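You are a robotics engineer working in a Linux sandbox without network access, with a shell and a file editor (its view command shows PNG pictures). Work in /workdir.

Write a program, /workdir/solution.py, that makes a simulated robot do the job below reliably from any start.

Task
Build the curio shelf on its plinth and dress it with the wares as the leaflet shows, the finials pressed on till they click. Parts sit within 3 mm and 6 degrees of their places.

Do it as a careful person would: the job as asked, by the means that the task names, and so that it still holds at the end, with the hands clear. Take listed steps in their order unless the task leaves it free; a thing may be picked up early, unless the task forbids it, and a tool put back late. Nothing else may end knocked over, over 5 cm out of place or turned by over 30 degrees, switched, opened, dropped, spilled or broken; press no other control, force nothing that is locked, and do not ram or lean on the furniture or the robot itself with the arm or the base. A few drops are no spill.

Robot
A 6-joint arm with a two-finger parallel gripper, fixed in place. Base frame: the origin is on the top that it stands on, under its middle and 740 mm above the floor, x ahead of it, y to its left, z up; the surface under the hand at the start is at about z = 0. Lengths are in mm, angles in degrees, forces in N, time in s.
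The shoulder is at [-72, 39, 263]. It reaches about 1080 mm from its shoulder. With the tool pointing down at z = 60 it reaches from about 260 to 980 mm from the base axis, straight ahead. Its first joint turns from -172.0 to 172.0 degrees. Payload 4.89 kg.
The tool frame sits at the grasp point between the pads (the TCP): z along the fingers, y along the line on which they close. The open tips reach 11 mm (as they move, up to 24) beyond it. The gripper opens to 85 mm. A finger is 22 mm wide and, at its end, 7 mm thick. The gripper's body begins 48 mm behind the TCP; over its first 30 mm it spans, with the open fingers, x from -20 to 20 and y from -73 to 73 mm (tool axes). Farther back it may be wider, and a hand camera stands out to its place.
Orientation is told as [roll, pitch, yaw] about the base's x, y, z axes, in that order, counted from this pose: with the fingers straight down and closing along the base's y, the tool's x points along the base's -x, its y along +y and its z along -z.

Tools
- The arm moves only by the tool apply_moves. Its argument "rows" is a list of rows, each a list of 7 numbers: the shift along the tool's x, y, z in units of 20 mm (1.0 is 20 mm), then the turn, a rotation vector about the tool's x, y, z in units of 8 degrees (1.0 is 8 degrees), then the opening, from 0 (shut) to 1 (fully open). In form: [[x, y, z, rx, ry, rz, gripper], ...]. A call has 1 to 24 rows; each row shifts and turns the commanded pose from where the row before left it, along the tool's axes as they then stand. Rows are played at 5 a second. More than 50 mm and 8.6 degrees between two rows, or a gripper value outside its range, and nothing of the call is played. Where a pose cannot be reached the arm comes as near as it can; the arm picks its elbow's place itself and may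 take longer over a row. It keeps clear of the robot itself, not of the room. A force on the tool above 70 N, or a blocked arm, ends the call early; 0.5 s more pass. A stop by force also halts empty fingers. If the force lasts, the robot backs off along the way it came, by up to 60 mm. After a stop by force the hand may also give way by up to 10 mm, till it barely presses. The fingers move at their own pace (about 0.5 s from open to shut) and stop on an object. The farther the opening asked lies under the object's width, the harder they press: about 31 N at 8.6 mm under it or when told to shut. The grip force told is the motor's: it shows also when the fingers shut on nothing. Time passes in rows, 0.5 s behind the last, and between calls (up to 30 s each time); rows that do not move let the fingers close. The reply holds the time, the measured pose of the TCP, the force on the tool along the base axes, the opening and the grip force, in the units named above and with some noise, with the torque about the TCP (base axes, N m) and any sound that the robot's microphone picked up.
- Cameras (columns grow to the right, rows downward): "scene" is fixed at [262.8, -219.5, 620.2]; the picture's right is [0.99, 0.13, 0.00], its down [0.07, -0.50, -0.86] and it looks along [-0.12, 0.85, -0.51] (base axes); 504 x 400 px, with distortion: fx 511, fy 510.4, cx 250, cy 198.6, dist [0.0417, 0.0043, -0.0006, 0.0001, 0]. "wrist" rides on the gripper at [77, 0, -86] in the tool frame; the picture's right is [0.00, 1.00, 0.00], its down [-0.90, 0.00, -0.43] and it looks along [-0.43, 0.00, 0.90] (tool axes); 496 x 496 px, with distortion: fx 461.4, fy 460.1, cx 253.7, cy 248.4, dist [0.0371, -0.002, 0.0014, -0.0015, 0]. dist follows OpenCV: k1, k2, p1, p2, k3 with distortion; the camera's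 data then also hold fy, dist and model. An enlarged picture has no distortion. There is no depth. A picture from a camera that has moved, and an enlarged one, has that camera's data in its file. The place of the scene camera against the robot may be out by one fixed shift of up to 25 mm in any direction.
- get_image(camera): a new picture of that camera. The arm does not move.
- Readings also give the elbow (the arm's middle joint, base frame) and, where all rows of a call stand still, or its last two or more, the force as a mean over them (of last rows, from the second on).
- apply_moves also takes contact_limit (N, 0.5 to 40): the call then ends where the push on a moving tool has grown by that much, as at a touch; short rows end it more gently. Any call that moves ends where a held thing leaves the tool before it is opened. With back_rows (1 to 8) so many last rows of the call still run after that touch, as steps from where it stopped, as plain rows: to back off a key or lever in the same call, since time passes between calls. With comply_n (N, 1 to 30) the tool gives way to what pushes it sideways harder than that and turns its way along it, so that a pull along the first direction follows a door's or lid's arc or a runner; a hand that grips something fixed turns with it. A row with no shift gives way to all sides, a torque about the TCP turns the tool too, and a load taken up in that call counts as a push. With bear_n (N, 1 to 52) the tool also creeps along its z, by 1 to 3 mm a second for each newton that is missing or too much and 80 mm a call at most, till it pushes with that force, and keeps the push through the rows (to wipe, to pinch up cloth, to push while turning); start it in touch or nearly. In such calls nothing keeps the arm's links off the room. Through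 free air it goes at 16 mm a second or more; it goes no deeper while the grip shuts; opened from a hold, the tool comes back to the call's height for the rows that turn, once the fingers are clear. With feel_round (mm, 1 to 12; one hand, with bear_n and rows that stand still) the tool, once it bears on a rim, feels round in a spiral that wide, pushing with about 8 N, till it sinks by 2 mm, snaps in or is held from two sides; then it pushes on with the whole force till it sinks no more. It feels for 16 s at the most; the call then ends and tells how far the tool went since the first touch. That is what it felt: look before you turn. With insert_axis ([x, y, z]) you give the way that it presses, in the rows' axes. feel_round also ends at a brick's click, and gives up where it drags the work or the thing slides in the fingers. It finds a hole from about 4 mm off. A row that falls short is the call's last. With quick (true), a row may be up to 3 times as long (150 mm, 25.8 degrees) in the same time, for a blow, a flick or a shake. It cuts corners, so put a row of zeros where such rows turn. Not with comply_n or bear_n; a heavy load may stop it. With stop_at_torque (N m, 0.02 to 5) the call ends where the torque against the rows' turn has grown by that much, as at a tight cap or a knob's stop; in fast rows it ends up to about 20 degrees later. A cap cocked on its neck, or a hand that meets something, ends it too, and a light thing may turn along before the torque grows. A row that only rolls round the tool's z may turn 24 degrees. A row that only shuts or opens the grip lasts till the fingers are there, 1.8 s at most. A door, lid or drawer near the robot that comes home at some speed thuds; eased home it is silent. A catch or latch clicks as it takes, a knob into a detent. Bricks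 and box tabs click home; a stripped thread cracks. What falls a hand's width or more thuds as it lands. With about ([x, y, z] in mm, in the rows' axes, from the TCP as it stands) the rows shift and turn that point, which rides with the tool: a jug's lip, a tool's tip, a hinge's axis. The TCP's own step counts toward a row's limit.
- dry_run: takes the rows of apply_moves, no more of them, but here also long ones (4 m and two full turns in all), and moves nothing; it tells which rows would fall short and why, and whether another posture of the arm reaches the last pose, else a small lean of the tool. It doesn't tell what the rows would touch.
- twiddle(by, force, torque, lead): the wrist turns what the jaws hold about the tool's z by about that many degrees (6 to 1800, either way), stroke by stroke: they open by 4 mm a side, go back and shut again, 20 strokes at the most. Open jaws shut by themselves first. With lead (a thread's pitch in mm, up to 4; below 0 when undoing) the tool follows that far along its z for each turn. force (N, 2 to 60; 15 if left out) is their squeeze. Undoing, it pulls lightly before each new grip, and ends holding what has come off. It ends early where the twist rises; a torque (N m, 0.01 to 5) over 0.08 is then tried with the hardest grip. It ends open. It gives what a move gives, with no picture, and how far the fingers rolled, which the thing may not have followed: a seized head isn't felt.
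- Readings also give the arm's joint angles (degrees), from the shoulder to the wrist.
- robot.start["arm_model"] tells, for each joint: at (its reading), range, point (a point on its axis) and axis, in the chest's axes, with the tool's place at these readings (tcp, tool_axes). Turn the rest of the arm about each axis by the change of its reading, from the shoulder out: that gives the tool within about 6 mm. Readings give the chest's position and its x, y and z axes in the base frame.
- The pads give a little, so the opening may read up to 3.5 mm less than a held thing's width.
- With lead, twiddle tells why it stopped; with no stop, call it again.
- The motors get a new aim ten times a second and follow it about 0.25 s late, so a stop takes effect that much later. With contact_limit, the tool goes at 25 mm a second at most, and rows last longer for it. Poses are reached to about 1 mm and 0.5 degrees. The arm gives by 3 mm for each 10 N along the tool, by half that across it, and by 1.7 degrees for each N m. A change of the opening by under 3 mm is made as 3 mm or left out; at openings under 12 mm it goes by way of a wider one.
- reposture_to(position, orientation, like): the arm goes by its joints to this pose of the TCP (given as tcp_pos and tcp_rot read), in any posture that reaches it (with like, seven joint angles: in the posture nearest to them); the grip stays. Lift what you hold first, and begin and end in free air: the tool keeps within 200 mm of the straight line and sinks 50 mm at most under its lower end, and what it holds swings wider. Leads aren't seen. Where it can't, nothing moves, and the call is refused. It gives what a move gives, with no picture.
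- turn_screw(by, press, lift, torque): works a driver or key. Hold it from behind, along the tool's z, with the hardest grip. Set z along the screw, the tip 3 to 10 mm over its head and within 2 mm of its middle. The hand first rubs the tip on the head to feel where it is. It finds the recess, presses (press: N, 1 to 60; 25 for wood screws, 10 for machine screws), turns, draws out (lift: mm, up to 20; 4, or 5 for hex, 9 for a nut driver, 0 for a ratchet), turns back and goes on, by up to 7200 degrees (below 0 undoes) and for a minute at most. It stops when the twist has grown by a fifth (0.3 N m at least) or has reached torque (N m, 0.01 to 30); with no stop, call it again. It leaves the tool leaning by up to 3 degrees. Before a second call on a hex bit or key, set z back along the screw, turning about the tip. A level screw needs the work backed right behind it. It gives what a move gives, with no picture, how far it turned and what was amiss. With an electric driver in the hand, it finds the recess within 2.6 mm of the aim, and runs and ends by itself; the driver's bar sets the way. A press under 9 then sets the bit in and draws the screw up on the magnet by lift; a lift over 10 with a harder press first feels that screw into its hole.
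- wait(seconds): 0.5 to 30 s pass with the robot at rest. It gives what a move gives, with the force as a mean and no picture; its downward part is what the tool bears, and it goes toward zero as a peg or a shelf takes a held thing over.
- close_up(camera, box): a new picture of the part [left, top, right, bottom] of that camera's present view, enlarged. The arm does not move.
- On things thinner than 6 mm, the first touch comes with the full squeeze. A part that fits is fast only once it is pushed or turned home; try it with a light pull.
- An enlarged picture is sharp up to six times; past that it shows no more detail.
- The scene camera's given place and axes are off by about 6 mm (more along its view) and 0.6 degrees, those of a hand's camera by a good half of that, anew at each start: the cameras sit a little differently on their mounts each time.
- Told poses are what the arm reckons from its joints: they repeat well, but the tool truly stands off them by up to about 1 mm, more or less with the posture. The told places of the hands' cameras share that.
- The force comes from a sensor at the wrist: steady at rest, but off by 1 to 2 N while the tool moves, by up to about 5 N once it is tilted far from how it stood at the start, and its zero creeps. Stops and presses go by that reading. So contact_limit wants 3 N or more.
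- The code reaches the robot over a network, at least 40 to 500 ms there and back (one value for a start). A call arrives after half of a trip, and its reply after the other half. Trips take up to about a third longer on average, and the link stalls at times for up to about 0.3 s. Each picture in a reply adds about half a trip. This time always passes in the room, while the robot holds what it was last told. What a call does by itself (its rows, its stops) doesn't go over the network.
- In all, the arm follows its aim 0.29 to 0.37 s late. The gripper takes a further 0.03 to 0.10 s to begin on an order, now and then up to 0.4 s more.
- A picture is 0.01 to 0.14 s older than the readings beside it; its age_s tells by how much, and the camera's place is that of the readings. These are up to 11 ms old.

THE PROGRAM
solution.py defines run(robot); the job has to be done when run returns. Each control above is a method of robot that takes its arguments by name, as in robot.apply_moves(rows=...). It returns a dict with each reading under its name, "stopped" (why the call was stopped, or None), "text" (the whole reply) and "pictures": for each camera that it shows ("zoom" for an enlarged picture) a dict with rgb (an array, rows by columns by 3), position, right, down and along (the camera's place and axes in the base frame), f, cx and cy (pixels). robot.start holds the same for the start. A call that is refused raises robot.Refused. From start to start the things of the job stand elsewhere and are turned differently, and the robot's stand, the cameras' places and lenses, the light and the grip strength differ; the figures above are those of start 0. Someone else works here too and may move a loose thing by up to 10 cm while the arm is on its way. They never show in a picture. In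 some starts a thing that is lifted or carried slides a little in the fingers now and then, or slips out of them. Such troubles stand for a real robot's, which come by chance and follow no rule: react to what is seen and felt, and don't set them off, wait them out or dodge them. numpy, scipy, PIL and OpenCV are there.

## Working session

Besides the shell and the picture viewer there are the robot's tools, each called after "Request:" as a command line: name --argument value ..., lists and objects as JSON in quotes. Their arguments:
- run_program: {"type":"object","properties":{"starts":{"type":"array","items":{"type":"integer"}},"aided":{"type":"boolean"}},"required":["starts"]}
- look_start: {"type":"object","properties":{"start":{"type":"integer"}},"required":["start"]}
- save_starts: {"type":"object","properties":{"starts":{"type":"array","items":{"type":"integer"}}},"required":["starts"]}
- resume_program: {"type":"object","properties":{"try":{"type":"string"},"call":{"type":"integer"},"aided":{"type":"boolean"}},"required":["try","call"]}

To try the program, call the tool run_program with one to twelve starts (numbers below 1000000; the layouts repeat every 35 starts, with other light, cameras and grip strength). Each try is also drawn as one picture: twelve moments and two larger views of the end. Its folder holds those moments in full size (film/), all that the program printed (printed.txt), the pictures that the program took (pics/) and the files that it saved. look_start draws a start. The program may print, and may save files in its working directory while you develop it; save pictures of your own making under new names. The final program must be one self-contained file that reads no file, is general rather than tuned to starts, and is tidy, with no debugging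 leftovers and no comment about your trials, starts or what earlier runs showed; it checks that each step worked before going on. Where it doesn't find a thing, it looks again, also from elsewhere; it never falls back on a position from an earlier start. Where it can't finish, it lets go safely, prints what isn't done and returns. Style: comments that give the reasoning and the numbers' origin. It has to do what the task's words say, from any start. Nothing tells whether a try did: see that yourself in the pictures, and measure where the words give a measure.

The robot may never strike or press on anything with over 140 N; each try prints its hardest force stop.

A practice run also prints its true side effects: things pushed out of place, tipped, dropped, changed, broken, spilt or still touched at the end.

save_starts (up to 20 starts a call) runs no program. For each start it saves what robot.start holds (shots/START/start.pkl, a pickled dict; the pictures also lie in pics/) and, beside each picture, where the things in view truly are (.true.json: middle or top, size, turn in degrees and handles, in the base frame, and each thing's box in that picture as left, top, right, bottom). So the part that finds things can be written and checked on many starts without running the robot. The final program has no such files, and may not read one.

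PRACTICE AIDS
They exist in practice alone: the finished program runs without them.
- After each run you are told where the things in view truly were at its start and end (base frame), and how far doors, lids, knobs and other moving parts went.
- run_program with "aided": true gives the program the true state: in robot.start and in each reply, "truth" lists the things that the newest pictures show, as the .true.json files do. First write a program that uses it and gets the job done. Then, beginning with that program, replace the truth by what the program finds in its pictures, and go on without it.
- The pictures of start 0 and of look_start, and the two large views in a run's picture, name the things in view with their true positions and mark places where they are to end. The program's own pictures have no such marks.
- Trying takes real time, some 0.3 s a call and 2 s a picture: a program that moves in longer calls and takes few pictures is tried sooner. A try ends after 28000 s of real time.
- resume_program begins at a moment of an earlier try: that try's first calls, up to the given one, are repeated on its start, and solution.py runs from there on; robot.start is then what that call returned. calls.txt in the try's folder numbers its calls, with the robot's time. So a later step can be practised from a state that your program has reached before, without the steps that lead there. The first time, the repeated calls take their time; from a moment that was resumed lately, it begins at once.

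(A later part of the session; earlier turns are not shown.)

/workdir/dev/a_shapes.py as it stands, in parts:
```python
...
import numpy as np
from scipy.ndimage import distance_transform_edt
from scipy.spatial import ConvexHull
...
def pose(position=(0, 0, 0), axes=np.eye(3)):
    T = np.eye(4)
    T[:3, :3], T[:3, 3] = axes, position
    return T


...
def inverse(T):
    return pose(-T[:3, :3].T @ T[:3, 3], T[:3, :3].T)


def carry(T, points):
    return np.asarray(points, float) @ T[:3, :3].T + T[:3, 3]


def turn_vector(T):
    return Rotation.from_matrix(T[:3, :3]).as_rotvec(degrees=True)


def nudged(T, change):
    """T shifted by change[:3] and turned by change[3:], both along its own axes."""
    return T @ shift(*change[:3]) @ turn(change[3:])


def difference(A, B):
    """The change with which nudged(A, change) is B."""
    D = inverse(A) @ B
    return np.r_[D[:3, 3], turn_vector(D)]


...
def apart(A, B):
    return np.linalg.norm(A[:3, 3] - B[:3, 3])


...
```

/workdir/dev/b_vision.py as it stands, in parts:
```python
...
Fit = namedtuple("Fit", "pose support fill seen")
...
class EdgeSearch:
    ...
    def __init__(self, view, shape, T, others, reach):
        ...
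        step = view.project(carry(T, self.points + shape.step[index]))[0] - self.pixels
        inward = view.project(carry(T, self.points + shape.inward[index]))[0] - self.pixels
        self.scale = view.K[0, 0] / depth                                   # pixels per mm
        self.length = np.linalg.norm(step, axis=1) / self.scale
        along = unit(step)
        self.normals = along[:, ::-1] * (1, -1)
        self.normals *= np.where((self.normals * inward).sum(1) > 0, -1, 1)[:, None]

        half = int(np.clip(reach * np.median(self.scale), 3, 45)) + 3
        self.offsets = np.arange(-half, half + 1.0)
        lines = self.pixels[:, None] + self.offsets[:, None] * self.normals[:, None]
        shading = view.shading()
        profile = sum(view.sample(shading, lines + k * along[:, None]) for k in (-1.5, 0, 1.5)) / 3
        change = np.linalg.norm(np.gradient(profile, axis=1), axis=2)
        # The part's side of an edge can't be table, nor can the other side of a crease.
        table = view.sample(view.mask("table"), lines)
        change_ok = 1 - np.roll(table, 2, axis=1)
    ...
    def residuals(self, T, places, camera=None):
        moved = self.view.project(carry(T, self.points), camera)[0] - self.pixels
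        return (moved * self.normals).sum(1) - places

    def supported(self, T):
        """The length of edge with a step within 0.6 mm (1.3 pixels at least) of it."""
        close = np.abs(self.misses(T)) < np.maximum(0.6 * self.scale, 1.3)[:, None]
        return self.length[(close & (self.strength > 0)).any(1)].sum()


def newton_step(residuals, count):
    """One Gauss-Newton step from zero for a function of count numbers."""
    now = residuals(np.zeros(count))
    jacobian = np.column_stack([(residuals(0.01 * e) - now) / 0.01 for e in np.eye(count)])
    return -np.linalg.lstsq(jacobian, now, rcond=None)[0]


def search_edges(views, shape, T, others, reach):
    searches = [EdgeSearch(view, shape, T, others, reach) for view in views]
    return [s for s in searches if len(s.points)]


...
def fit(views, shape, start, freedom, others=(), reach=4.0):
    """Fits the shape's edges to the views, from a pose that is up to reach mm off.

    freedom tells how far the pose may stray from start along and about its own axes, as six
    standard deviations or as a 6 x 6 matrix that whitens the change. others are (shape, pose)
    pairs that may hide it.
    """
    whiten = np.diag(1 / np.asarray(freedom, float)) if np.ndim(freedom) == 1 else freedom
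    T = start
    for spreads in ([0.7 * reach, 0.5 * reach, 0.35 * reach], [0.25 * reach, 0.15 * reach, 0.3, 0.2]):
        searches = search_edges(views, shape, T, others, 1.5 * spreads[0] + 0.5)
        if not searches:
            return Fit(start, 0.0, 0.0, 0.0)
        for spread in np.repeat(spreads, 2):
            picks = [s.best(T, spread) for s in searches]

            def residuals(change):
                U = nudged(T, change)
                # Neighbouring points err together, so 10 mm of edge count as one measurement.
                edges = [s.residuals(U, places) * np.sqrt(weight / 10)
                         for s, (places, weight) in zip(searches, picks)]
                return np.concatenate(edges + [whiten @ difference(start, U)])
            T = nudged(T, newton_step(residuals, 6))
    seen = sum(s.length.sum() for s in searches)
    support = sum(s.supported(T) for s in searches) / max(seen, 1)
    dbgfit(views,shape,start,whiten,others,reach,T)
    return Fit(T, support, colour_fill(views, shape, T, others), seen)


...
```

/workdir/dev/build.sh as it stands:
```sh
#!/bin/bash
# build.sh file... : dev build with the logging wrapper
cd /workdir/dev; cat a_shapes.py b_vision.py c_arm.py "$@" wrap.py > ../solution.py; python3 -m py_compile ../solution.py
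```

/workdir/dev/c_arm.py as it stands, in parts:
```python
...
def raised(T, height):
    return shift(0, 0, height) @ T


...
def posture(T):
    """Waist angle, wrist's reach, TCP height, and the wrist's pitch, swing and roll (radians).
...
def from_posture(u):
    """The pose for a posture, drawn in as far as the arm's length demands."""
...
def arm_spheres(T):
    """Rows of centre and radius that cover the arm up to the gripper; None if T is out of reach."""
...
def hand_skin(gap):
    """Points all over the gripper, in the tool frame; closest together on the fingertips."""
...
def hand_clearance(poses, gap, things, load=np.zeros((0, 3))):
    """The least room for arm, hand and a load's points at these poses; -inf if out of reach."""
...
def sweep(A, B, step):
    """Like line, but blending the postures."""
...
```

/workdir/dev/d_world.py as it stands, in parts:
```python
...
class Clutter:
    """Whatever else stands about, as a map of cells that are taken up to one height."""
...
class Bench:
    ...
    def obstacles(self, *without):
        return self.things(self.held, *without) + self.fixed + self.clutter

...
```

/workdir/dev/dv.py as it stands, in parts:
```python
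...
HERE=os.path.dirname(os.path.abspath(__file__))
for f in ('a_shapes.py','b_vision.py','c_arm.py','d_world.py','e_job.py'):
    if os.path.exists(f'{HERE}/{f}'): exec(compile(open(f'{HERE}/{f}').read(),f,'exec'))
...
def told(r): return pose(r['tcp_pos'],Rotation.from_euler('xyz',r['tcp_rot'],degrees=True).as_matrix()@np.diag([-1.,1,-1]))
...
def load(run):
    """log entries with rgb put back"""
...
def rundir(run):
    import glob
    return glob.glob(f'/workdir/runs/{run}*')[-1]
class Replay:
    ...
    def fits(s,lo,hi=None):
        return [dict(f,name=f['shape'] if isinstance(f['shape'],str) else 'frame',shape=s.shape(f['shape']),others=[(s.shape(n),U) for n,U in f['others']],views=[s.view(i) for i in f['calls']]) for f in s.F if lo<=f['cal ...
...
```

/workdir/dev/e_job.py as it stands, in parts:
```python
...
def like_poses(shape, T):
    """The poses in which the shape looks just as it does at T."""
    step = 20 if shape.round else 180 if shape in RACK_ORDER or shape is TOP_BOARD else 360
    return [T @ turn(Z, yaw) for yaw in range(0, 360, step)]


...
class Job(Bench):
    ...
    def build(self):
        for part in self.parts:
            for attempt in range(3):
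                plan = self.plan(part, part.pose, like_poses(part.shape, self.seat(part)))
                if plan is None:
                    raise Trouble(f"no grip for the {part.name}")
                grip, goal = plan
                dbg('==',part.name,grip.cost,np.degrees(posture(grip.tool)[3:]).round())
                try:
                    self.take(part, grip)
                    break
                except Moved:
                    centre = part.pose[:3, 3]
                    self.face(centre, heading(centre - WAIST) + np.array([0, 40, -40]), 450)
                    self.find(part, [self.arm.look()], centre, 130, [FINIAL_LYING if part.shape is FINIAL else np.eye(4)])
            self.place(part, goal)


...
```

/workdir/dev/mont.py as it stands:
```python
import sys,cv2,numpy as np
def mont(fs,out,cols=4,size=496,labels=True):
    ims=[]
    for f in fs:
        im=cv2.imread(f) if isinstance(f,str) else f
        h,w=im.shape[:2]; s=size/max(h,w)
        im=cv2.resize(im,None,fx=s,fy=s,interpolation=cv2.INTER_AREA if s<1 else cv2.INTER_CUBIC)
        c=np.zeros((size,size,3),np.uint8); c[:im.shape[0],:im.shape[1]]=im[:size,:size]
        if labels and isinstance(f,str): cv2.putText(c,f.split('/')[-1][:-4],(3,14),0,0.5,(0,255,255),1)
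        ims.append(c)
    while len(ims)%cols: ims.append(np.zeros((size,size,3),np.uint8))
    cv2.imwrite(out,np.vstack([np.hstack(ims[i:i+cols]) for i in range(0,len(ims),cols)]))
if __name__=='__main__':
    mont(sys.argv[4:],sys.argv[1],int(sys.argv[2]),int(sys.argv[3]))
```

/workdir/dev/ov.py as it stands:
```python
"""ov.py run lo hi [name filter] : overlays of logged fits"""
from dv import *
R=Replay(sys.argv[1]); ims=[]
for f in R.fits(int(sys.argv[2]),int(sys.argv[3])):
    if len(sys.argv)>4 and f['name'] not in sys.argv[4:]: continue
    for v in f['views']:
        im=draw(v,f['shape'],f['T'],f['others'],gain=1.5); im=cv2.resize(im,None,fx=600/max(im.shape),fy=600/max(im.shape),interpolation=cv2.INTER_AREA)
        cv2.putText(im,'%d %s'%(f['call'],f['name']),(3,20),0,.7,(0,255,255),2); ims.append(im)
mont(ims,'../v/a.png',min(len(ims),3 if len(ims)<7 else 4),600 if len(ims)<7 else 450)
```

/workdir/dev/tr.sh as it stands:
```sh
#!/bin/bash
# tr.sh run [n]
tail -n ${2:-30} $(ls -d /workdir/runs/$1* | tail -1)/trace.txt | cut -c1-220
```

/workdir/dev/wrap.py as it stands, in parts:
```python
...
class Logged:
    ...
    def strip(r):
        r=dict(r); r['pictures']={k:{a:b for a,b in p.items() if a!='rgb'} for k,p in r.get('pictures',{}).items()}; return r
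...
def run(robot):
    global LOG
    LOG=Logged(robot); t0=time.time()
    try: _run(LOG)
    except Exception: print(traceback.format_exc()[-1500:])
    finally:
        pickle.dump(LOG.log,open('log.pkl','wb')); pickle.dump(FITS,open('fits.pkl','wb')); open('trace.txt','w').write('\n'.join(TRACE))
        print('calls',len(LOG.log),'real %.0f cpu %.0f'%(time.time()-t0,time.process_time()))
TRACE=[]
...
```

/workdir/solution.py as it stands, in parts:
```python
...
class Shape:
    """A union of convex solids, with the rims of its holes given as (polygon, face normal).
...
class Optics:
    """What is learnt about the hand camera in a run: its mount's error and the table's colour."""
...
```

Request:
run_program --starts '[27]' --aided true

```text
start 27: the program ran to its end; ended at 207 s after 105 calls; force stops 0; side effects: cs up c is still touched; picture: runs/015_start27/film.png
truly, at the start (base frame, mm): shelf plinth middle [262.0, -525.0, 11.0], turned -99.0 degrees; medium upright middle [385.0, -234.0, 48.0], turned -90.0 degrees; medium upright middle [385.0, -298.0, 48.0], turned -90.0 degrees; tallest upright middle [385.0, -170.0, 73.0], turned -90.0 degrees; short upright middle [385.0, -330.0, 38.0], turned -90.0 degrees; tall upright middle [385.0, -202.0, 63.0], turned -90.0 degrees; short upright middle [385.0, -266.0, 38.0], turned -90.0 degrees; long shelf board middle [268.0, -797.0, 5.0], turned -117.0 degrees; short shelf board middle [397.0, -766.0, 5.0], turned -75.0 degrees; top shelf board middle [420.0, -492.0, 9.0], turned 81.0 degrees; show cup middle [262.0, -281.0, 14.0], turned -155.0 degrees; bud vase middle [176.0, -310.0, 40.0], turned -88.0 degrees; show teapot middle [117.0, -515.0, 25.0], turned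 141.0 degrees; show teapot lid middle [70.0, -665.0, 14.0], turned 131.0 degrees; brass finial middle [166.0, -728.0, 8.0], turned -130.0 degrees; brass finial middle [31.0, -476.0, 8.0], turned 16.0 degrees
truly, at the end (base frame, mm): shelf plinth middle [262.0, -525.0, 11.0], turned -99.0 degrees; medium upright middle [281.0, -407.0, 52.0], turned -99.0 degrees; medium upright middle [262.0, -525.0, 52.0], turned -99.0 degrees; tallest upright middle [384.0, -169.0, 103.0], turned -90.0 degrees; short upright middle [385.0, -330.0, 38.0], turned -90.0 degrees; tall upright middle [385.0, -202.0, 63.0], turned -90.0 degrees; short upright middle [385.0, -266.0, 38.0], turned -90.0 degrees; long shelf board middle [268.0, -797.0, 5.0], turned -117.0 degrees; short shelf board middle [397.0, -766.0, 5.0], turned -75.0 degrees; top shelf board middle [420.0, -492.0, 9.0], turned 81.0 degrees; show cup middle [468.0, -95.0, 14.0], turned 79.0 degrees; show cup middle [262.0, -281.0, 14.0], turned -155.0 degrees; bud vase middle [176.0, -310.0, 40.0], turned -88.0 degrees; show teapot middle [117.0, -515.0, 25.0], turned 141.0 degrees; show teapot lid middle [70.0, -665.0, 14.0], turned 131.0 degrees; brass finial middle [166.0, -728.0, 8.0], turned -130.0 degrees
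Traceback (most recent call last):
  File "solution.py", line 1484, in run
    try: _run(LOG)
         ~~~~^^^^^
  File "solution.py", line 1465, in run
    job.build()
    ~~~~~~~~~^^
  File "solution.py", line 1459, in build
    self.place(part, goal)
    ~~~~~~~~~~^^^^^^^^^^^^
  File "solution.py", line 1385, in place
    self.travel(raised(goal @ inverse(self.grip), entry + 15))
    ~~~~~~~~~~~^^^^^^^^^^^^^^^^^^^^^^^^^^^^^^^^^^^^^^^^^^^^^^^
  File "solution.py", line 1031, in travel
    raise Trouble("there is no clear way for the arm")
<run_path>.Trouble: there is no clear way for the arm

calls 106 real 104 cpu 37
```

```bash
cd /workdir/dev; ./tr.sh 015 50; python3 ov.py 015 58 70
```

```text
[55]  refit [-0.61 -0.64 -0.32 -0.01  0.05 -0.19] 0.95 0.99258125 176.72
[57]  at grip [ 0.15  0.13 -0.12  0.15 -0.01 -0.  ]
[58]  refit [0. 0. 0. 0. 0. 0.] 0.00 0.00 0.00
[59]  gap 58.10 58 [-0.3 -0.8  0.4]
[61]  held [-2.36 -0.02  1.09 -0.06  1.77  0.02] 0.80 0.99513584 156.14
[63]  held [ 0.35  0.01 -0.65  0.03  0.23  0.04] 0.57 1.0 329.92
[63]  shelf [ 0.17 -0.41 -0.48  0.   -0.02 -0.02] 0.93 1.0 432.39
[63]  miss [  0.33   0.14 -11.73  -0.09  -0.28  -0.16] lag [ 0.16 -0.32 -0.25  0.01 -0.09 -0.11]
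[65]  held [-0.33  0.02 -0.09  0.05  0.48  0.02] 0.52 1.0 332.66
[65]  shelf [ 0.94  0.06 -0.01 -0.    0.01  0.01] 0.81 0.9912584 426.23
[65]  miss [ 2.07  0.77  0.31 -0.13 -0.77 -0.17] lag [ 0.32 -0.68 -0.43 -0.03  0.27 -0.17]
[67]  held [ 0.24  0.   -0.33  0.01  0.18  0.07] 0.60 1.0 332.34
[67]  shelf [-0.45 -0.09 -0.08 -0.    0.    0.02] 0.78 1.0 430.38
[67]  miss [-0.31 -0.53  0.73 -0.08 -0.23  0.28] lag [ 0.3  -0.14  0.04 -0.05  0.24  0.16]
[68] stop stopped in row 6: the force on the tool changed by as much as was asked; the commanded pos [ 280.24 -405.13   85.55] [-0.4 -0.3  0.8]
[68]  down 9.73 [-1.17  0.4  -9.69 -0.   -0.58 -0.32] [-0.4 -0.3  0.8] []
[70] stop stopped in row 6: the force on the tool changed by as much as was asked; the commanded pos [ 279.74 -403.93   85.95] [-0.2 -0.7  1. ]
[70]  down 10.13 [ -0.09  -0.29 -10.13   0.32  -0.18   0.17] [-0.2 -0.7  1. ] []
[72] stop stopped in row 6: the force on the tool changed by as much as was asked; the commanded pos [ 280.14 -407.13   86.05] [-0.4 -0.2  1.7]
[72]  down 10.23 [ -3.18   0.62 -10.1    0.3   -0.19  -0.32] [-0.4 -0.2  1.7] []
[74] stop stopped in row 5: the force on the tool changed by as much as was asked; the commanded pos [ 282.14 -405.83   85.95] [-0.1  0.   0. ]
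[74]  down 10.13 [ -1.57   2.39 -10.07   0.    -0.48  -0.22] [-0.1  0.   0. ] []
[76] stop stopped in row 6: the force on the tool changed by as much as was asked; the commanded pos [ 278.24 -405.93   85.95] [-0.2 -0.4  0.5]
[76]  down 10.13 [ -2.3   -1.45 -10.03   0.    -0.58  -0.22] [-0.2 -0.4  0.5] []
[78] stop stopped in row 13: the force on the tool changed by as much as was asked; the commanded po [ 281.14 -401.13   77.15] [-0.6 -0.1  0.6]
[78]  down 1.33 [ 3.28  0.67 -1.48  0.3  -0.19 -0.32] [-0.6 -0.1  0.6] []
[81]  shelf [-0.18  0.04  0.03 -0.   -0.03 -0.07] 0.90 0.9973916 755.72
[81]  placed [-1.83 -0.45  1.65 -0.3   0.2   0.01] 0.58 1.0 358.76
[81] == middle medium upright 0 [ 0. 90. 30.]
[83]  refit [-0.37 -0.78 -0.64 -0.1  -0.04 -0.23] 0.85 0.96662694 347.05
[85]  at grip [-1.39 -0.3  -0.74 -0.43  0.17 -0.04]
[86]  refit [ 0.55  0.19 -0.5   0.1  -0.18 -0.08] 0.79 0.92522556 315.48
[87]  gap 58.10 58 [-1.2  0.2  0.4]
[89]  held [ 0.37 -0.36  0.33 -0.15  0.66  0.01] 0.79 0.99911153 321.94
[91]  held [ 0.12  0.01 -0.15 -0.02 -0.09 -0.1 ] 0.72 1.0 325.36
[91]  shelf [-0.39  0.35  0.15  0.   -0.01  0.04] 0.95 1.0 528.82
[91]  miss [ -0.57   1.46 -10.04  -0.31  -0.07   0.44] lag [-0.7  -1.3   1.08 -0.22  0.08  0.26]
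[93]  held [-0.2  -0.   -0.29 -0.04  0.47 -0.19] 0.70 1.0 325.30
[93]  shelf [ 0.14 -0.05  0.19 -0.   -0.01 -0.01] 0.99 0.99556994 477.88
[93]  miss [-0.14  0.74  1.45 -0.26 -0.55  0.62] lag [-1.   -0.73  0.77 -0.19  0.    0.4 ]
[94] stop stopped in row 12: the force on the tool changed by as much as was asked; the commanded po [ 261.14 -523.33   76.95] [-0.1 -0.1  0.9]
[94]  down -0.14 [-0.66  0.46  0.15  0.24  0.19  0.08] [-0.1 -0.1  0.9] []
[97]  shelf [-0.04  0.11 -0.11 -0.    0.02 -0.02] 0.92 1.0 767.96
[97]  placed [-0.07  0.14 -0.48 -0.08 -0.22  0.11] 0.70 1.0 349.21
[97] == tallest upright 12 [10. 83. 35.]
[99]  refit [ 0.31 -0.78 -0.71 -0.01 -0.13 -0.14] 0.98 1.0 406.44
[101]  at grip [ 0.32 -1.17  0.43 -0.13 -0.14 -0.08]
[102]  refit [ 0.06  0.08 -0.47  0.08 -0.01 -0.05] 1.00 1.0 433.76
[103]  gap 58.10 58 [0.4 0.2 0.8]
[105]  held [ 0.37 -0.94 -0.91  0.16  0.17 -0.06] 0.91 1.0 404.46
```

View /workdir/v/a.png

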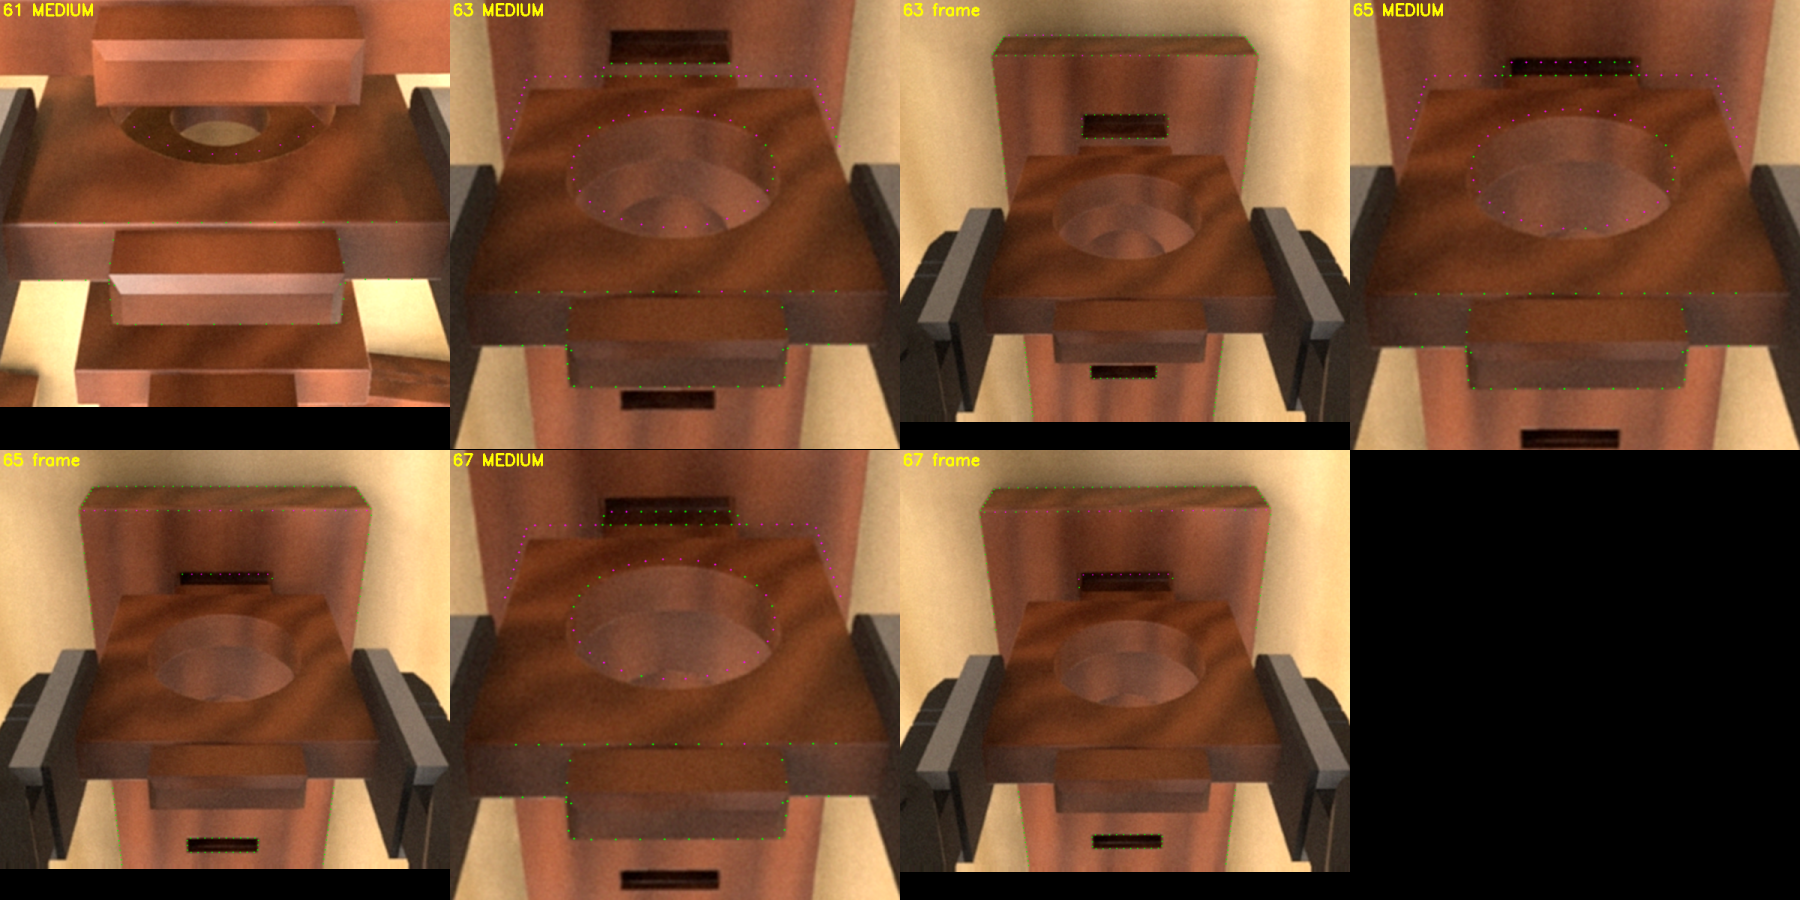

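```bash
cd /workdir/dev; python3 - <<'E'
s=open('b_vision.py').read()
s=s.replace('''def newton_step(residuals, count):
    """One Gauss-Newton step from zero for a function of count numbers."""
    now = residuals(np.zeros(count))
    jacobian = np.column_stack([(residuals(0.01 * e) - now) / 0.01 for e in np.eye(count)])
    return -np.linalg.lstsq(jacobian, now, rcond=None)[0]
''','''def linearised(function, count):
    """The value and the derivatives, at zero, of a function of count numbers."""
    now = function(np.zeros(count))
    return now, np.column_stack([(function(0.01 * e) - now) / 0.01 for e in np.eye(count)])


def newton_step(residuals, count):
    now, jacobian = linearised(residuals, count)
    return -np.linalg.lstsq(jacobian, now, rcond=None)[0]


def coarse_fit(searches, start, whiten, reach):
    """The pose that lays the most edge on steps of shading, from a grid round start.

    A plain descent would settle on whatever edges lie nearest, such as those of a slot behind.
    """
    rates = [linearised(lambda change: s.residuals(nudged(start, change), 0), 6)[1] for s in searches]
    in_mm = np.vstack([r / s.scale[:, None] for r, s in zip(rates, searches)])
    # The grid runs along the three changes that the freedom allows and the pictures show most.
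    shown, ways = eigh(in_mm.T @ in_mm / len(in_mm), whiten.T @ whiten)
    shown, ways = np.sqrt(np.maximum(shown[3:], 1e-9)), ways[:, 3:]
    spacing = max(0.5, reach / 13, 0.7 / max(np.median(s.scale) for s in searches))
    counts = (np.minimum(2.5 * shown, 0.8 * reach) / spacing).astype(int)
    grid = np.array(list(itertools.product(*(range(-n, n + 1) for n in counts)))) * spacing / shown
    score = -1.5 * (grid ** 2).sum(1)
    for s, rate in zip(searches, rates):
        every = slice(None, None, len(rate) // 150 + 1)
        width = np.maximum(1.2 * spacing * s.scale[every], 1.2)[:, None, None]
        near = np.exp(-0.5 * ((s.places[every, None] - s.offsets[:, None]) / width) ** 2)
        evidence = (near * np.minimum(s.strength[every, None], 0.8)).max(2)
        evidence *= s.length[every, None] * every.step
        columns = np.clip((grid @ (rate[every] @ ways).T - s.offsets[0]).round(), 0, len(s.offsets) - 1)
        score += evidence[np.arange(len(evidence)), columns.astype(int)].sum(1)
    return nudged(start, ways @ grid[score.argmax()]), spacing
''')
old=s[s.index("    T = start\n    for spreads in ([0.7"):s.index("        for spread in np.repeat(spreads, 2):")]
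s=s.replace(old,'''    searches = search_edges(views, shape, start, others, 1.2 * reach)
    if not searches:
        return Fit(start, 0.0, 0.0, 0.0)
    T, spacing = coarse_fit(searches, start, whiten, reach)
    for spreads in ([2 * spacing, 1.3 * spacing], [0.5, 0.3, 0.2]):
        searches = search_edges(views, shape, T, others, 1.5 * spreads[0] + 0.5)
        if not searches:
            return Fit(start, 0.0, 0.0, 0.0)
''')
s=s.replace("np.clip(reach * np.median(self.scale), 3, 45)","np.clip(reach * np.median(self.scale), 3, 60)")
open('b_vision.py','w').write(s)
s=open('a_shapes.py').read()
s=s.replace("from scipy.ndimage","from scipy.linalg import eigh\nfrom scipy.ndimage")
open('a_shapes.py','w').write(s)
E
cat > refit.py <<'E'
"""refit.py run lo hi: redo logged fits with the present fitter"""
from dv import *
R=Replay(sys.argv[1])
for f in R.fits(int(sys.argv[2]),int(sys.argv[3])):
    t=time.time(); g=fit(f['views'],f['shape'],f['start'],f['whiten'],f['others'],f['reach']+float(sys.argv[4]) if len(sys.argv)>4 else f['reach']); t=time.time()-t
    ss=search_edges(f['views'],f['shape'],f['T'],f['others'],1); old=sum(s.supported(f['T']) for s in ss)/max(1,sum(s.length.sum() for s in ss))
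    print(f['call'],f['name'],difference(f['T'],g.pose),'%.2f -> %.2f  %.2fs'%(old,g.support,t))
E
python3 refit.py 015 30 105
```

```text
30 PLINTH [-0.58  0.15  0.14  0.12 -0.14 -0.09] 0.91 -> 0.98  0.10s
30 PLINTH [-0.06 -1.09  0.18  0.04 -0.03 -0.03] 0.36 -> 0.95  0.06s
30 PLINTH [ 0.61 -0.04  0.19 -0.    0.16 -0.08] 0.89 -> 0.91  0.07s
30 PLINTH [ 0.08  1.09  0.23 -0.05  0.01 -0.03] 0.54 -> 0.93  0.06s
32 TOP_BOARD [-0.01 -0.    0.01 -0.   -0.   -0.  ] 0.95 -> 0.95  0.06s
32 TOP_BOARD [ 0. -0.  0.  0. -0.  0.] 0.91 -> 0.91  0.03s
34 LONG_BOARD [-0.    0.   -0.01  0.    0.   -0.  ] 0.86 -> 0.86  0.06s
34 LONG_BOARD [ 0.   -0.   -0.01 -0.    0.    0.  ] 0.74 -> 0.74  0.03s
36 SHORT_BOARD [ 0.    0.   -0.01 -0.    0.    0.  ] 0.95 -> 0.95  0.06s
36 SHORT_BOARD [-0.84 -0.02 -0.16 -0.   -0.03 -0.  ] 0.52 -> 0.62  0.04s
38 TEAPOT [-0.    0.01 -0.01 -0.    0.    0.14] 0.77 -> 0.77  0.06s
38 TEAPOT [-3.2  -0.32  0.03  0.   -0.    6.49] 0.19 -> 0.28  0.04s
40 VASE [ 1.27  1.27  0.02 -0.01  0.02  8.31] 0.43 -> 0.48  0.05s
42 RED_CUP [-0.03 -0.02  0.03 -0.    0.   -0.96] 0.96 -> 0.94  0.05s
45 WHITE_CUP [-0.11  0.03  0.09  0.   -0.   -3.02] 0.93 -> 0.97  0.05s
47 BLUE_CUP [-0.83 -0.61  0.25  0.01 -0.01  0.78] 0.77 -> 0.86  0.05s
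49 LID [-0.16 -0.13 -0.02  0.    0.   -0.65] 0.89 -> 0.87  0.04s
51 FINIAL [ 0.01 -0.14  0.   -0.41  0.    0.  ] 0.93 -> 0.93  0.05s
51 FINIAL [-0.01  1.53  4.32  6.16 -0.    0.  ] 0.33 -> 0.37  0.04s
53 FINIAL [ 0.    0.06  3.77 -0.75 -0.    0.  ] 0.43 -> 0.38  0.06s
53 FINIAL [-0.02 -0.02  0.    0.31  0.    0.  ] 0.90 -> 0.90  0.04s
55 MEDIUM [ 0.   -0.   -0.02 -0.    0.   -0.01] 0.95 -> 0.95  0.05s
61 MEDIUM [-0.01  0.01 -0.02  0.01  0.03  0.02] 0.81 -> 0.81  0.04s
63 MEDIUM [ 3.01 -0.13 -0.21 -0.11 -2.45 -0.06] 0.58 -> 0.74  0.05s
63 frame [ 0.01 -0.    0.   -0.   -0.   -0.  ] 0.94 -> 0.93  0.02s
65 MEDIUM [ 3.1  -0.23 -0.11 -0.19 -2.5  -0.05] 0.54 -> 0.73  0.04s
65 frame [-0.04 -0.    0.    0.   -0.    0.  ] 0.81 -> 0.85  0.02s
67 MEDIUM [ 3.06 -0.13  0.06 -0.12 -2.66 -0.08] 0.59 -> 0.75  0.04s
67 frame [-0.01  0.    0.   -0.   -0.   -0.  ] 0.79 -> 0.78  0.02s
81 frame [ 0. -0.  0. -0. -0. -0.] 0.90 -> 0.91  0.05s
81 MEDIUM [ 0.33  0.13 -0.03  0.12 -0.26  0.16] 0.56 -> 0.57  0.02s
83 MEDIUM [-0.01 -0.03  0.02 -0.01 -0.   -0.02] 0.85 -> 0.84  0.07s
86 MEDIUM [ 0.01  0.01 -0.    0.01 -0.01  0.01] 0.78 -> 0.78  0.04s
89 MEDIUM [-0.05  0.03  0.12  0.25 -0.06  0.14] 0.79 -> 0.82  0.05s
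91 MEDIUM [-0.01 -0.01  0.01 -0.03 -0.    0.04] 0.71 -> 0.71  0.04s
91 frame [ 0.01 -0.    0.    0.   -0.   -0.  ] 0.94 -> 0.95  0.02s
93 MEDIUM [ 0.02 -0.01 -0.03 -0.04  0.01  0.07] 0.68 -> 0.69  0.04s
93 frame [-0. -0.  0. -0. -0.  0.] 0.99 -> 0.99  0.02s
97 frame [ 0.01  0.   -0.   -0.    0.   -0.  ] 0.91 -> 0.92  0.05s
97 MEDIUM [-0.01  0.   -0.    0.    0.   -0.  ] 0.69 -> 0.69  0.02s
99 TALLEST [ 0.03 -0.   -0.02 -0.   -0.02  0.  ] 0.98 -> 0.98  0.06s
102 TALLEST [-0.01 -0.    0.   -0.    0.    0.  ] 1.00 -> 1.00  0.04s
105 TALLEST [ 0.01 -0.01  0.   -0.   -0.01  0.01] 0.91 -> 0.91  0.05s
```

```bash
cd /workdir/dev; cat >> wrap.py <<'E'
def snapshot(job):
    a=job.arm
    return dict(call=len(LOG.log)-1,mount=a.optics.mount_error,table=a.optics.table,aim=a.aim,tool=a.tool,gap=a.gap,opening=a.opening,offset=a.offset,
        parts=[{k:v for k,v in vars(p).items() if k not in('shape',)} for p in job.parts+[job.plinth,job.rack,job.leaflet]],
        held=job.parts.index(job.held) if job.held else None,grip=job.grip,outline=job.outline,bearing=job.bearing,
        fixed=[(s.colour,s.solids,T) for s,T in job.fixed],clutter=[(np.packbits(c.away==0),c.high[2]) for c,T in job.clutter])
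def restore(job,S):
    a=job.arm; a.optics.mount_error,a.optics.table,a.optics.calibrated=S['mount'],S['table'],True
    a.aim,a.tool,a.gap,a.opening,a.offset=S['aim'],S['tool'],S['gap'],S['opening'],S['offset']
    for p,d in zip(job.parts+[job.plinth,job.rack,job.leaflet],S['parts']): vars(p).update(d)
    job.held=None if S['held'] is None else job.parts[S['held']]; job.grip=S['grip']; job.outline=S['outline']; job.bearing=S['bearing']
    job.fixed=[(Shape(c,s),T) for c,s,T in S['fixed']]
    job.clutter=[(Clutter(np.unpackbits(b).reshape(520,520)>0,h),np.eye(4)) for b,h in S['clutter']]
SNAPS=[]
def dbgsnap(job): SNAPS.append(snapshot(job))
_jinit=Job.__init__
def _job_init(s,arm):
    global JOB
    _jinit(s,arm); JOB=s
    if RESUME:
        import base64,zlib
        S=pickle.loads(zlib.decompress(base64.b64decode(RESUME))); s.survey=lambda: restore(s,S)
Job.__init__=_job_init
RESUME=None
E
python3 - <<'E'
s=open('/workdir/dev/wrap.py').read()
s=s.replace("    finally:\n","    finally:\n        dbgsnap(JOB); pickle.dump(SNAPS,open('snaps.pkl','wb'))\n")
s=s.replace("traceback.format_exc()[-1500:]","' | '.join(l.strip() for l in traceback.format_exc().split('\\n')[3:] if '~~' not in l and '^^' not in l)[-600:]")
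s=s.replace("    _jinit(s,arm); JOB=s\n","    arm.robot.start['pictures'].setdefault('scene',dict(position=[0,0,900.],along=[1,0,-1.]))\n    _jinit(s,arm); JOB=s\n")
open('/workdir/dev/wrap.py','w').write(s)
s=open('/workdir/dev/e_job.py').read()
s=s.replace("            for attempt in range(3):\n","            if part.done: continue\n            dbgsnap(self)\n            for attempt in range(3):\n")
open('/workdir/dev/e_job.py','w').write(s)
s=open('/workdir/dev/dv.py').read()
s+='''
_w=open(HERE+'/wrap.py').read(); exec(_w[_w.index('def restore'):_w.index('SNAPS=[]')])
def dbgsnap(job): pass
class FakeArm:
    def __init__(s): s.robot=s; s.start={'pictures':{'scene':dict(position=[0,0,900.],along=[1,0,-1.])}}; s.optics=Optics()
def job_at(run,i=-1):
    S=pickle.load(open(rundir(run)+'/snaps.pkl','rb'))[i]; j=Job(FakeArm()); restore(j,S); return j
'''
open('/workdir/dev/dv.py','w').write(s)
open('/workdir/dev/resume.py','w').write('''"""resume.py run index : embeds a snapshot in solution.py; prints the call to resume from"""
import pickle,glob,sys,zlib,base64
d=glob.glob(f'/workdir/runs/{sys.argv[1]}*')[-1]; S=pickle.load(open(d+'/snaps.pkl','rb'))[int(sys.argv[2])]
open('/workdir/solution.py','a').write('\\nRESUME=%r\\n'%base64.b64encode(zlib.compress(pickle.dumps(S)))); print(d,S['call'],sum(p['done'] for p in S['parts']))
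''')
E
./build.sh d_world.py e_job.py
```

```text
(no output)
```

Request:
run_program --starts '[27]' --aided true

```text
start 27: the program ran to its end; ended at 191 s after 95 calls; force stops 0; side effects: cs up c is still touched; picture: runs/016_start27/film.png
truly, at the start (base frame, mm): shelf plinth middle [262.0, -525.0, 11.0], turned -99.0 degrees; medium upright middle [385.0, -234.0, 48.0], turned -90.0 degrees; medium upright middle [385.0, -298.0, 48.0], turned -90.0 degrees; tallest upright middle [385.0, -170.0, 73.0], turned -90.0 degrees; short upright middle [385.0, -330.0, 38.0], turned -90.0 degrees; tall upright middle [385.0, -202.0, 63.0], turned -90.0 degrees; short upright middle [385.0, -266.0, 38.0], turned -90.0 degrees; long shelf board middle [268.0, -797.0, 5.0], turned -117.0 degrees; short shelf board middle [397.0, -766.0, 5.0], turned -75.0 degrees; top shelf board middle [420.0, -492.0, 9.0], turned 81.0 degrees; show cup middle [262.0, -281.0, 14.0], turned -155.0 degrees; bud vase middle [176.0, -310.0, 40.0], turned -88.0 degrees; show teapot middle [117.0, -515.0, 25.0], turned 141.0 degrees; show teapot lid middle [70.0, -665.0, 14.0], turned 131.0 degrees; brass finial middle [166.0, -728.0, 8.0], turned -130.0 degrees; brass finial middle [31.0, -476.0, 8.0], turned 16.0 degrees
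truly, at the end (base frame, mm): shelf plinth middle [262.0, -525.0, 11.0], turned -99.0 degrees; medium upright middle [281.0, -407.0, 52.0], turned -99.0 degrees; medium upright middle [262.0, -526.0, 52.0], turned -99.0 degrees; tallest upright middle [387.0, -170.0, 103.0], turned -90.0 degrees; short upright middle [385.0, -330.0, 38.0], turned -90.0 degrees; tall upright middle [385.0, -202.0, 63.0], turned -90.0 degrees; short upright middle [385.0, -266.0, 38.0], turned -90.0 degrees; long shelf board middle [268.0, -797.0, 5.0], turned -117.0 degrees; short shelf board middle [397.0, -766.0, 5.0], turned -75.0 degrees; top shelf board middle [420.0, -492.0, 9.0], turned 81.0 degrees; show cup middle [468.0, -95.0, 14.0], turned 79.0 degrees; show cup middle [262.0, -281.0, 14.0], turned -155.0 degrees; bud vase middle [176.0, -310.0, 40.0], turned -88.0 degrees; show teapot middle [117.0, -515.0, 25.0], turned 141.0 degrees; show teapot lid middle [70.0, -665.0, 14.0], turned 131.0 degrees; brass finial middle [166.0, -728.0, 8.0], turned -130.0 degrees
File "solution.py", line 1500, in run | job.build() | File "solution.py", line 1494, in build | self.place(part, goal) | File "solution.py", line 1418, in place | self.travel(raised(goal @ inverse(self.grip), entry + 15)) | File "solution.py", line 1064, in travel | raise Trouble("there is no clear way for the arm") | <run_path>.Trouble: there is no clear way for the arm | 
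calls 96 real 101 cpu 36
```

```bash
cd /workdir/dev; ./tr.sh 016 42 | grep -v refit | cut -c1-150; python3 - <<'E'
from dv import *
j=job_at('016'); part=j.held
S=j.plinth.pose@part.place
for g in like_poses(part.shape,S):
    goal=raised(g@inverse(j.grip),24); print(np.degrees(posture(goal)[3:]), hand_clearance([goal],58,j.obstacles(),j.load()))
    for h in (150,200,300):
        A,B=(from_posture(posture(raised(T,max(0,h-T[2,3])))) for T in (j.arm.aim,goal))
        print(h,[round(hand_clearance([T],58,j.obstacles(),j.load())) if arm_spheres(T) is not None else None for T in sweep(A,B,40)])
print(np.degrees(posture(j.arm.aim)[3:]),[T[:3,3] for s,T in j.fixed])
E
```

```text
[53] find right finial [ 159. -732.] 0.86 close [ 173.74 -716.81    7.45] -134.34 0.94 0.9917892 104.10
[53] == left medium upright 0 [ 0. 90. 35.]
[57]  at grip [-0.47  0.84 -1.93 -0.03  0.05 -0.13]
[59]  gap 58.10 58 [-1.2 -0.4  1. ]
[61]  held [-2.62  0.05  1.16 -0.11  1.84 -0.09] 0.71 0.99331164 157.54
[63]  held [ 3.58  0.74 -1.09 -0.03 -2.04 -0.18] 0.73 1.0 327.16
[63]  shelf [ 0.12 -0.35 -0.33  0.   -0.05 -0.07] 0.88 0.99462366 494.88
[63]  miss [ -3.04  -0.79 -12.43   0.13   1.81   0.08] lag [ 0.    0.23 -1.52  0.13  0.1  -0.1 ]
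[65]  held [ 0.05  0.1  -0.47  0.05  0.45 -0.13] 0.70 1.0 326.63
[65]  shelf [ 0.8   0.24 -0.22 -0.   -0.    0.03] 0.82 1.0 429.25
[65]  miss [ 1.04 -0.15 -0.49 -0.28 -0.44  0.24] lag [-0.04  0.16 -1.31 -0.14 -0.1   0.01]
[67]  held [ 0.15  0.09 -0.36  0.15  0.19 -0.05] 0.70 1.0 330.01
[67]  shelf [-0.04  0.08 -0.23 -0.   -0.01 -0.01] 0.84 1.0 431.27
[67]  miss [ 0.56  0.09 -0.1  -0.05 -0.32  0.29] lag [ 0.55  0.04 -1.82 -0.02  0.04  0.26]
[68] stop stopped in row 12: the force on the tool changed by as much as was asked; the commanded po [ 279.94 -404.93   78.45] [-0.2  0.3  0. ]
[68]  down 0.61 [-0.96 -0.14 -0.6  -0.04  0.25 -0.28] [-0.2  0.3  0. ] []
[71]  shelf [-0.27 -0.52  0.2  -0.   -0.02 -0.05] 0.84 0.9973657 750.33
[71]  placed [-0.41 -0.26  0.27 -0.17  0.06  0.33] 0.65 1.0 348.63
[71] == middle medium upright 0 [ 0. 90. 30.]
[75]  at grip [-0.81  0.56  0.56 -0.04 -0.19  0.16]
[77]  gap 58.10 58 [-0.3 -0.1  0.4]
[79]  held [0.41 0.35 0.07 0.23 0.63 0.2 ] 0.80 0.99510926 330.19
[81]  held [ 0.06 -0.05 -0.12  0.03  0.    0.13] 0.72 1.0 328.57
[81]  shelf [-0.1   0.91  0.1   0.   -0.02  0.02] 0.99 1.0 585.58
[81]  miss [ -0.59   1.04 -11.54   0.15   0.16   0.25] lag [-0.29  0.09 -0.52  0.22 -0.29  0.25]
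[83]  held [-0.12  0.02 -0.23  0.05  0.33  0.07] 0.70 1.0 328.67
[83]  shelf [ 0.08 -0.23 -0.05 -0.   -0.03 -0.01] 0.99 0.9893689 466.97
[83]  miss [-0.1   0.22  0.53  0.1  -0.19  0.18] lag [-0.2   0.18 -0.41  0.19 -0.26  0.14]
[84] stop stopped in row 12: the force on the tool changed by as much as was asked; the commanded po [ 261.34 -522.83   75.25] [-0.6 -0.7  0.7]
[84]  down 0.16 [-0.49  0.18 -0.16 -0.16 -0.31 -0.43] [-0.6 -0.7  0.7] []
[87]  shelf [-0.06  0.06 -0.03 -0.    0.01 -0.01] 0.95 1.0 761.83
[87]  placed [ 0.15  0.13 -0.34 -0.03 -0.09  0.07] 0.62 1.0 351.25
[87] == tallest upright 12 [10. 83. 35.]
[91]  at grip [-0.27  2.52 -1.38  0.04  0.22  0.05]
[93]  gap 58.10 58 [-1.8  0.3  0.9]
[95]  held [ 0.23  1.89  0.03  0.57  0.33 -0.01] 0.73 1.0 406.35
[11.83 87.97 12.72] 16.500738558274982
150 [-5, 18, -5, 12, 0, 20, 24, 23, 18, 10, 5, 17, 17, 16]
200 [-5, 24, 19, 26, 19, 33, 29, 23, 40, 13, 8, 39, 40, 40]
300 [-5, 11, 25, 37, 40, 40, 40, 40, 40, 40, 40, 40, 40, 40]
[ -11.61   92.31 -165.94] 16.50073855827155
150 [-5, -3, 7, -5, 0, -5, -5, -1, 6, 23, 30, 30, 30, 31, 25, 23, 7, 3, 16, 16, 16, 16]
200 [-5, 0, 15, 18, 26, 24, 19, 24, 30, 39, 40, 40, 40, 40, 40, 30, 14, 11, 29, 40, 40, 40]
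300 [-14, -5, 3, 10, 17, 23, 29, 34, 39, 40, 40, 40, 40, 40, 40, 40, 40, 40, 40, 40, 40, 40]
[ 9.91 83.05 35.4 ] [array([0., 0., 0.]), array([-92. , 151. , 721.3]), array([   0., -925.,    0.]), array([685.,   0.,   0.])]
```

```bash
cd /workdir/dev; python3 - <<'E'
from dv import *
from scipy.optimize import least_squares
L=pickle.load(open(rundir('016')+'/log.pkl','rb'))
print(L[68][2]['text']); print({k:v for k,v in L[68][2].items() if k not in('text','truth','pictures')})
C=np.eye(4); rec=[]
for i,(n,kw,r) in enumerate(L[:68]):
    if n=='apply_moves':
        P=[C]
        for row in kw['rows']: C=nudged(C,np.array(row[:6])*(20,20,20,8,8,8)); P.append(C)
        still=0
        while still<len(P)-1 and apart(P[-1],P[-2-still])<1e-6: still+=1
        rec.append((i,C,told(r),P[-1],P[max(0,len(P)-2-still)],still))
T0=told(L[0][2])
rec2=[x for x in rec if x[5]]
def res(c): 
    return np.concatenate([difference(nudged(T0,c)@C,T)*(1,1,1,3,3,3) for i,C,T,*_ in rec2])
c=least_squares(res,np.zeros(6)).x; print(c); S=nudged(T0,c)
for i,C,T,P1,P0,still in rec2[-22:]:
    A=S@C; print(i,T[:3,3]-A[:3,3],turn_vector(T@inverse(A)),'last',((S@P1)[:3,3]-(S@P0)[:3,3]).round(),still)
E
```

```text
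t: 148.1
tcp_pos: [280.3, -405.9, 78.6]
tcp_rot: [0.0, 0.0, -98.9]
ft_force: [-0.2, 0.3, 0.0]
moment: [0.05, -0.05, 0.0]
finger_gap: 58.1
grasp_force: 39.4
joint angles: [-78.3, 20.4, 0.0, 129.9, 150.3, 90.0, 20.6]
elbow: [96.9, -144.1, 660.9]
joints allow a turn about the tool's z of: [150.0, -190.0]
chest position: [-0.0, -0.1, 263.0]
chest axes: [[1.0, 0.0, 0.0], [0.0, 1.0, 0.0], [0.0, 0.0, 1.0]]
stopped in row 12: the force on the tool changed by as much as was asked; the commanded pose now lies on the row's line, as far along as the tool got
{'stopped': "stopped in row 12: the force on the tool changed by as much as was asked; the commanded pose now lies on the row's line, as far along as the tool got", 't': 148.1, 'tcp_pos': [280.3, -405.9, 78.6], 'tcp_rot': [0.0, 0.0, -98.9], 'ft_force': [-0.2, 0.3, 0.0], 'moment': [0.05, -0.05, 0.0], 'finger_gap': 58.1, 'grasp_force': 39.4, 'joint angles': [-78.3, 20.4, 0.0, 129.9, 150.3, 90.0, 20.6], 'elbow': [96.9, -144.1, 660.9], "joints allow a turn about the tool's z of": [150.0, -190.0], 'chest position': [-0.0, -0.1, 263.0], 'chest axes': [[1.0, 0.0, 0.0], [0.0, 1.0, 0.0], [0.0, 0.0, 1.0]], 'stopped in row 12': "the force on the tool changed by as much as was asked; the commanded pose now lies on the row's line, as far along as the tool got"}
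[-0.06 -0.43 -0.62 -0.05 -0.1   0.11]
20 [-0.69 -0.19 -1.18] [-0.06 -0.31  0.15] last [11. 36.  0.] 3
23 [ 0.28 -0.12 -0.46] [ 0.11 -0.13  0.07] last [0. 0. 0.] 3
25 [ 0.23 -0.2  -0.2 ] [ 0.11 -0.13 -0.13] last [-4.  3. -6.] 3
27 [ 0.52 -0.34 -0.69] [ 0.01 -0.11  0.17] last [-5. -1.  6.] 3
29 [-0.25 -0.28 -0.15] [ 0.23 -0.04  0.07] last [ 5. -3. -6.] 3
31 [ 0.25 -0.13 -0.1 ] [-0.14  0.04  0.06] last [7. 6. 2.] 3
33 [ 0.24  0.19 -0.45] [-0.   -0.09  0.1 ] last [-26. -36.  -2.] 3
35 [ 0.32 -0.08 -0.48] [ 0.12 -0.04 -0.08] last [41. 10. -3.] 3
37 [-0.13  0.26 -0.65] [ 0.07 -0.09 -0.09] last [-16.  29.   1.] 3
39 [ 0.46  0.88 -0.34] [-0.07 -0.04 -0.22] last [ 2. 10.  1.] 3
41 [ 0.84 -0.04  0.04] [ 0.   -0.17 -0.14] last [  0.   0. -25.] 1
44 [0.3  0.16 0.54] [-0.13 -0.08 -0.01] last [0. 0. 0.] 1
46 [ 0.53 -0.04  0.14] [-0.03 -0.04 -0.26] last [9. 1. 0.] 3
48 [-0.11  0.31  1.23] [ 0.05 -0.1   0.25] last [-16. -17.  -0.] 3
50 [-0.28  0.44  0.52] [0.04 0.1  0.05] last [  0.   0. -37.] 1
52 [-0.41  0.56  0.58] [ 0.04  0.12 -0.09] last [  0.   0. -25.] 1
54 [ 0.08 -0.04  0.85] [ 0.04  0.07 -0.1 ] last [  0.   0. -18.] 1
57 [ 0.04 -0.21  1.09] [-0.    0.07  0.24] last [-0.  0. -4.] 1
59 [-0.06 -0.21  1.19] [-0.    0.07 -0.26] last [0. 0. 0.] 3
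60 [ 0.39 -0.28  0.69] [-0.    0.07 -0.26] last [-0. -0.  9.] 1
62 [-0.19  0.11  1.03] [0.06 0.22 0.2 ] last [  0.   0. -25.] 1
64 [-0.3   0.01  0.82] [-0.18 -0.01  0.1 ] last [-0.  1. -6.] 1
```

```bash
cd /workdir/dev; python3 - <<'E'
from dv import *
L=pickle.load(open(rundir('012')+'/log.pkl','rb'))
for n,kw,r in L[-2:]:
    T=told(r); print(r['tcp_pos'],r['tcp_rot'],r['stopped'],carry(T,hand_skin(85))[:,0].max(),(arm_spheres(T)[:,0]+arm_spheres(T)[:,3]).max())
E
python3 ov.py 016 40 40
```

```text
Traceback (most recent call last):
  File "<stdin>", line 4, in <module>
  File "/workdir/dev/dv.py", line 8, in told
    def told(r): return pose(r['tcp_pos'],Rotation.from_euler('xyz',r['tcp_rot'],degrees=True).as_matrix()@np.diag([-1.,1,-1]))
                             ~^^^^^^^^^^^
KeyError: 'tcp_pos'
```

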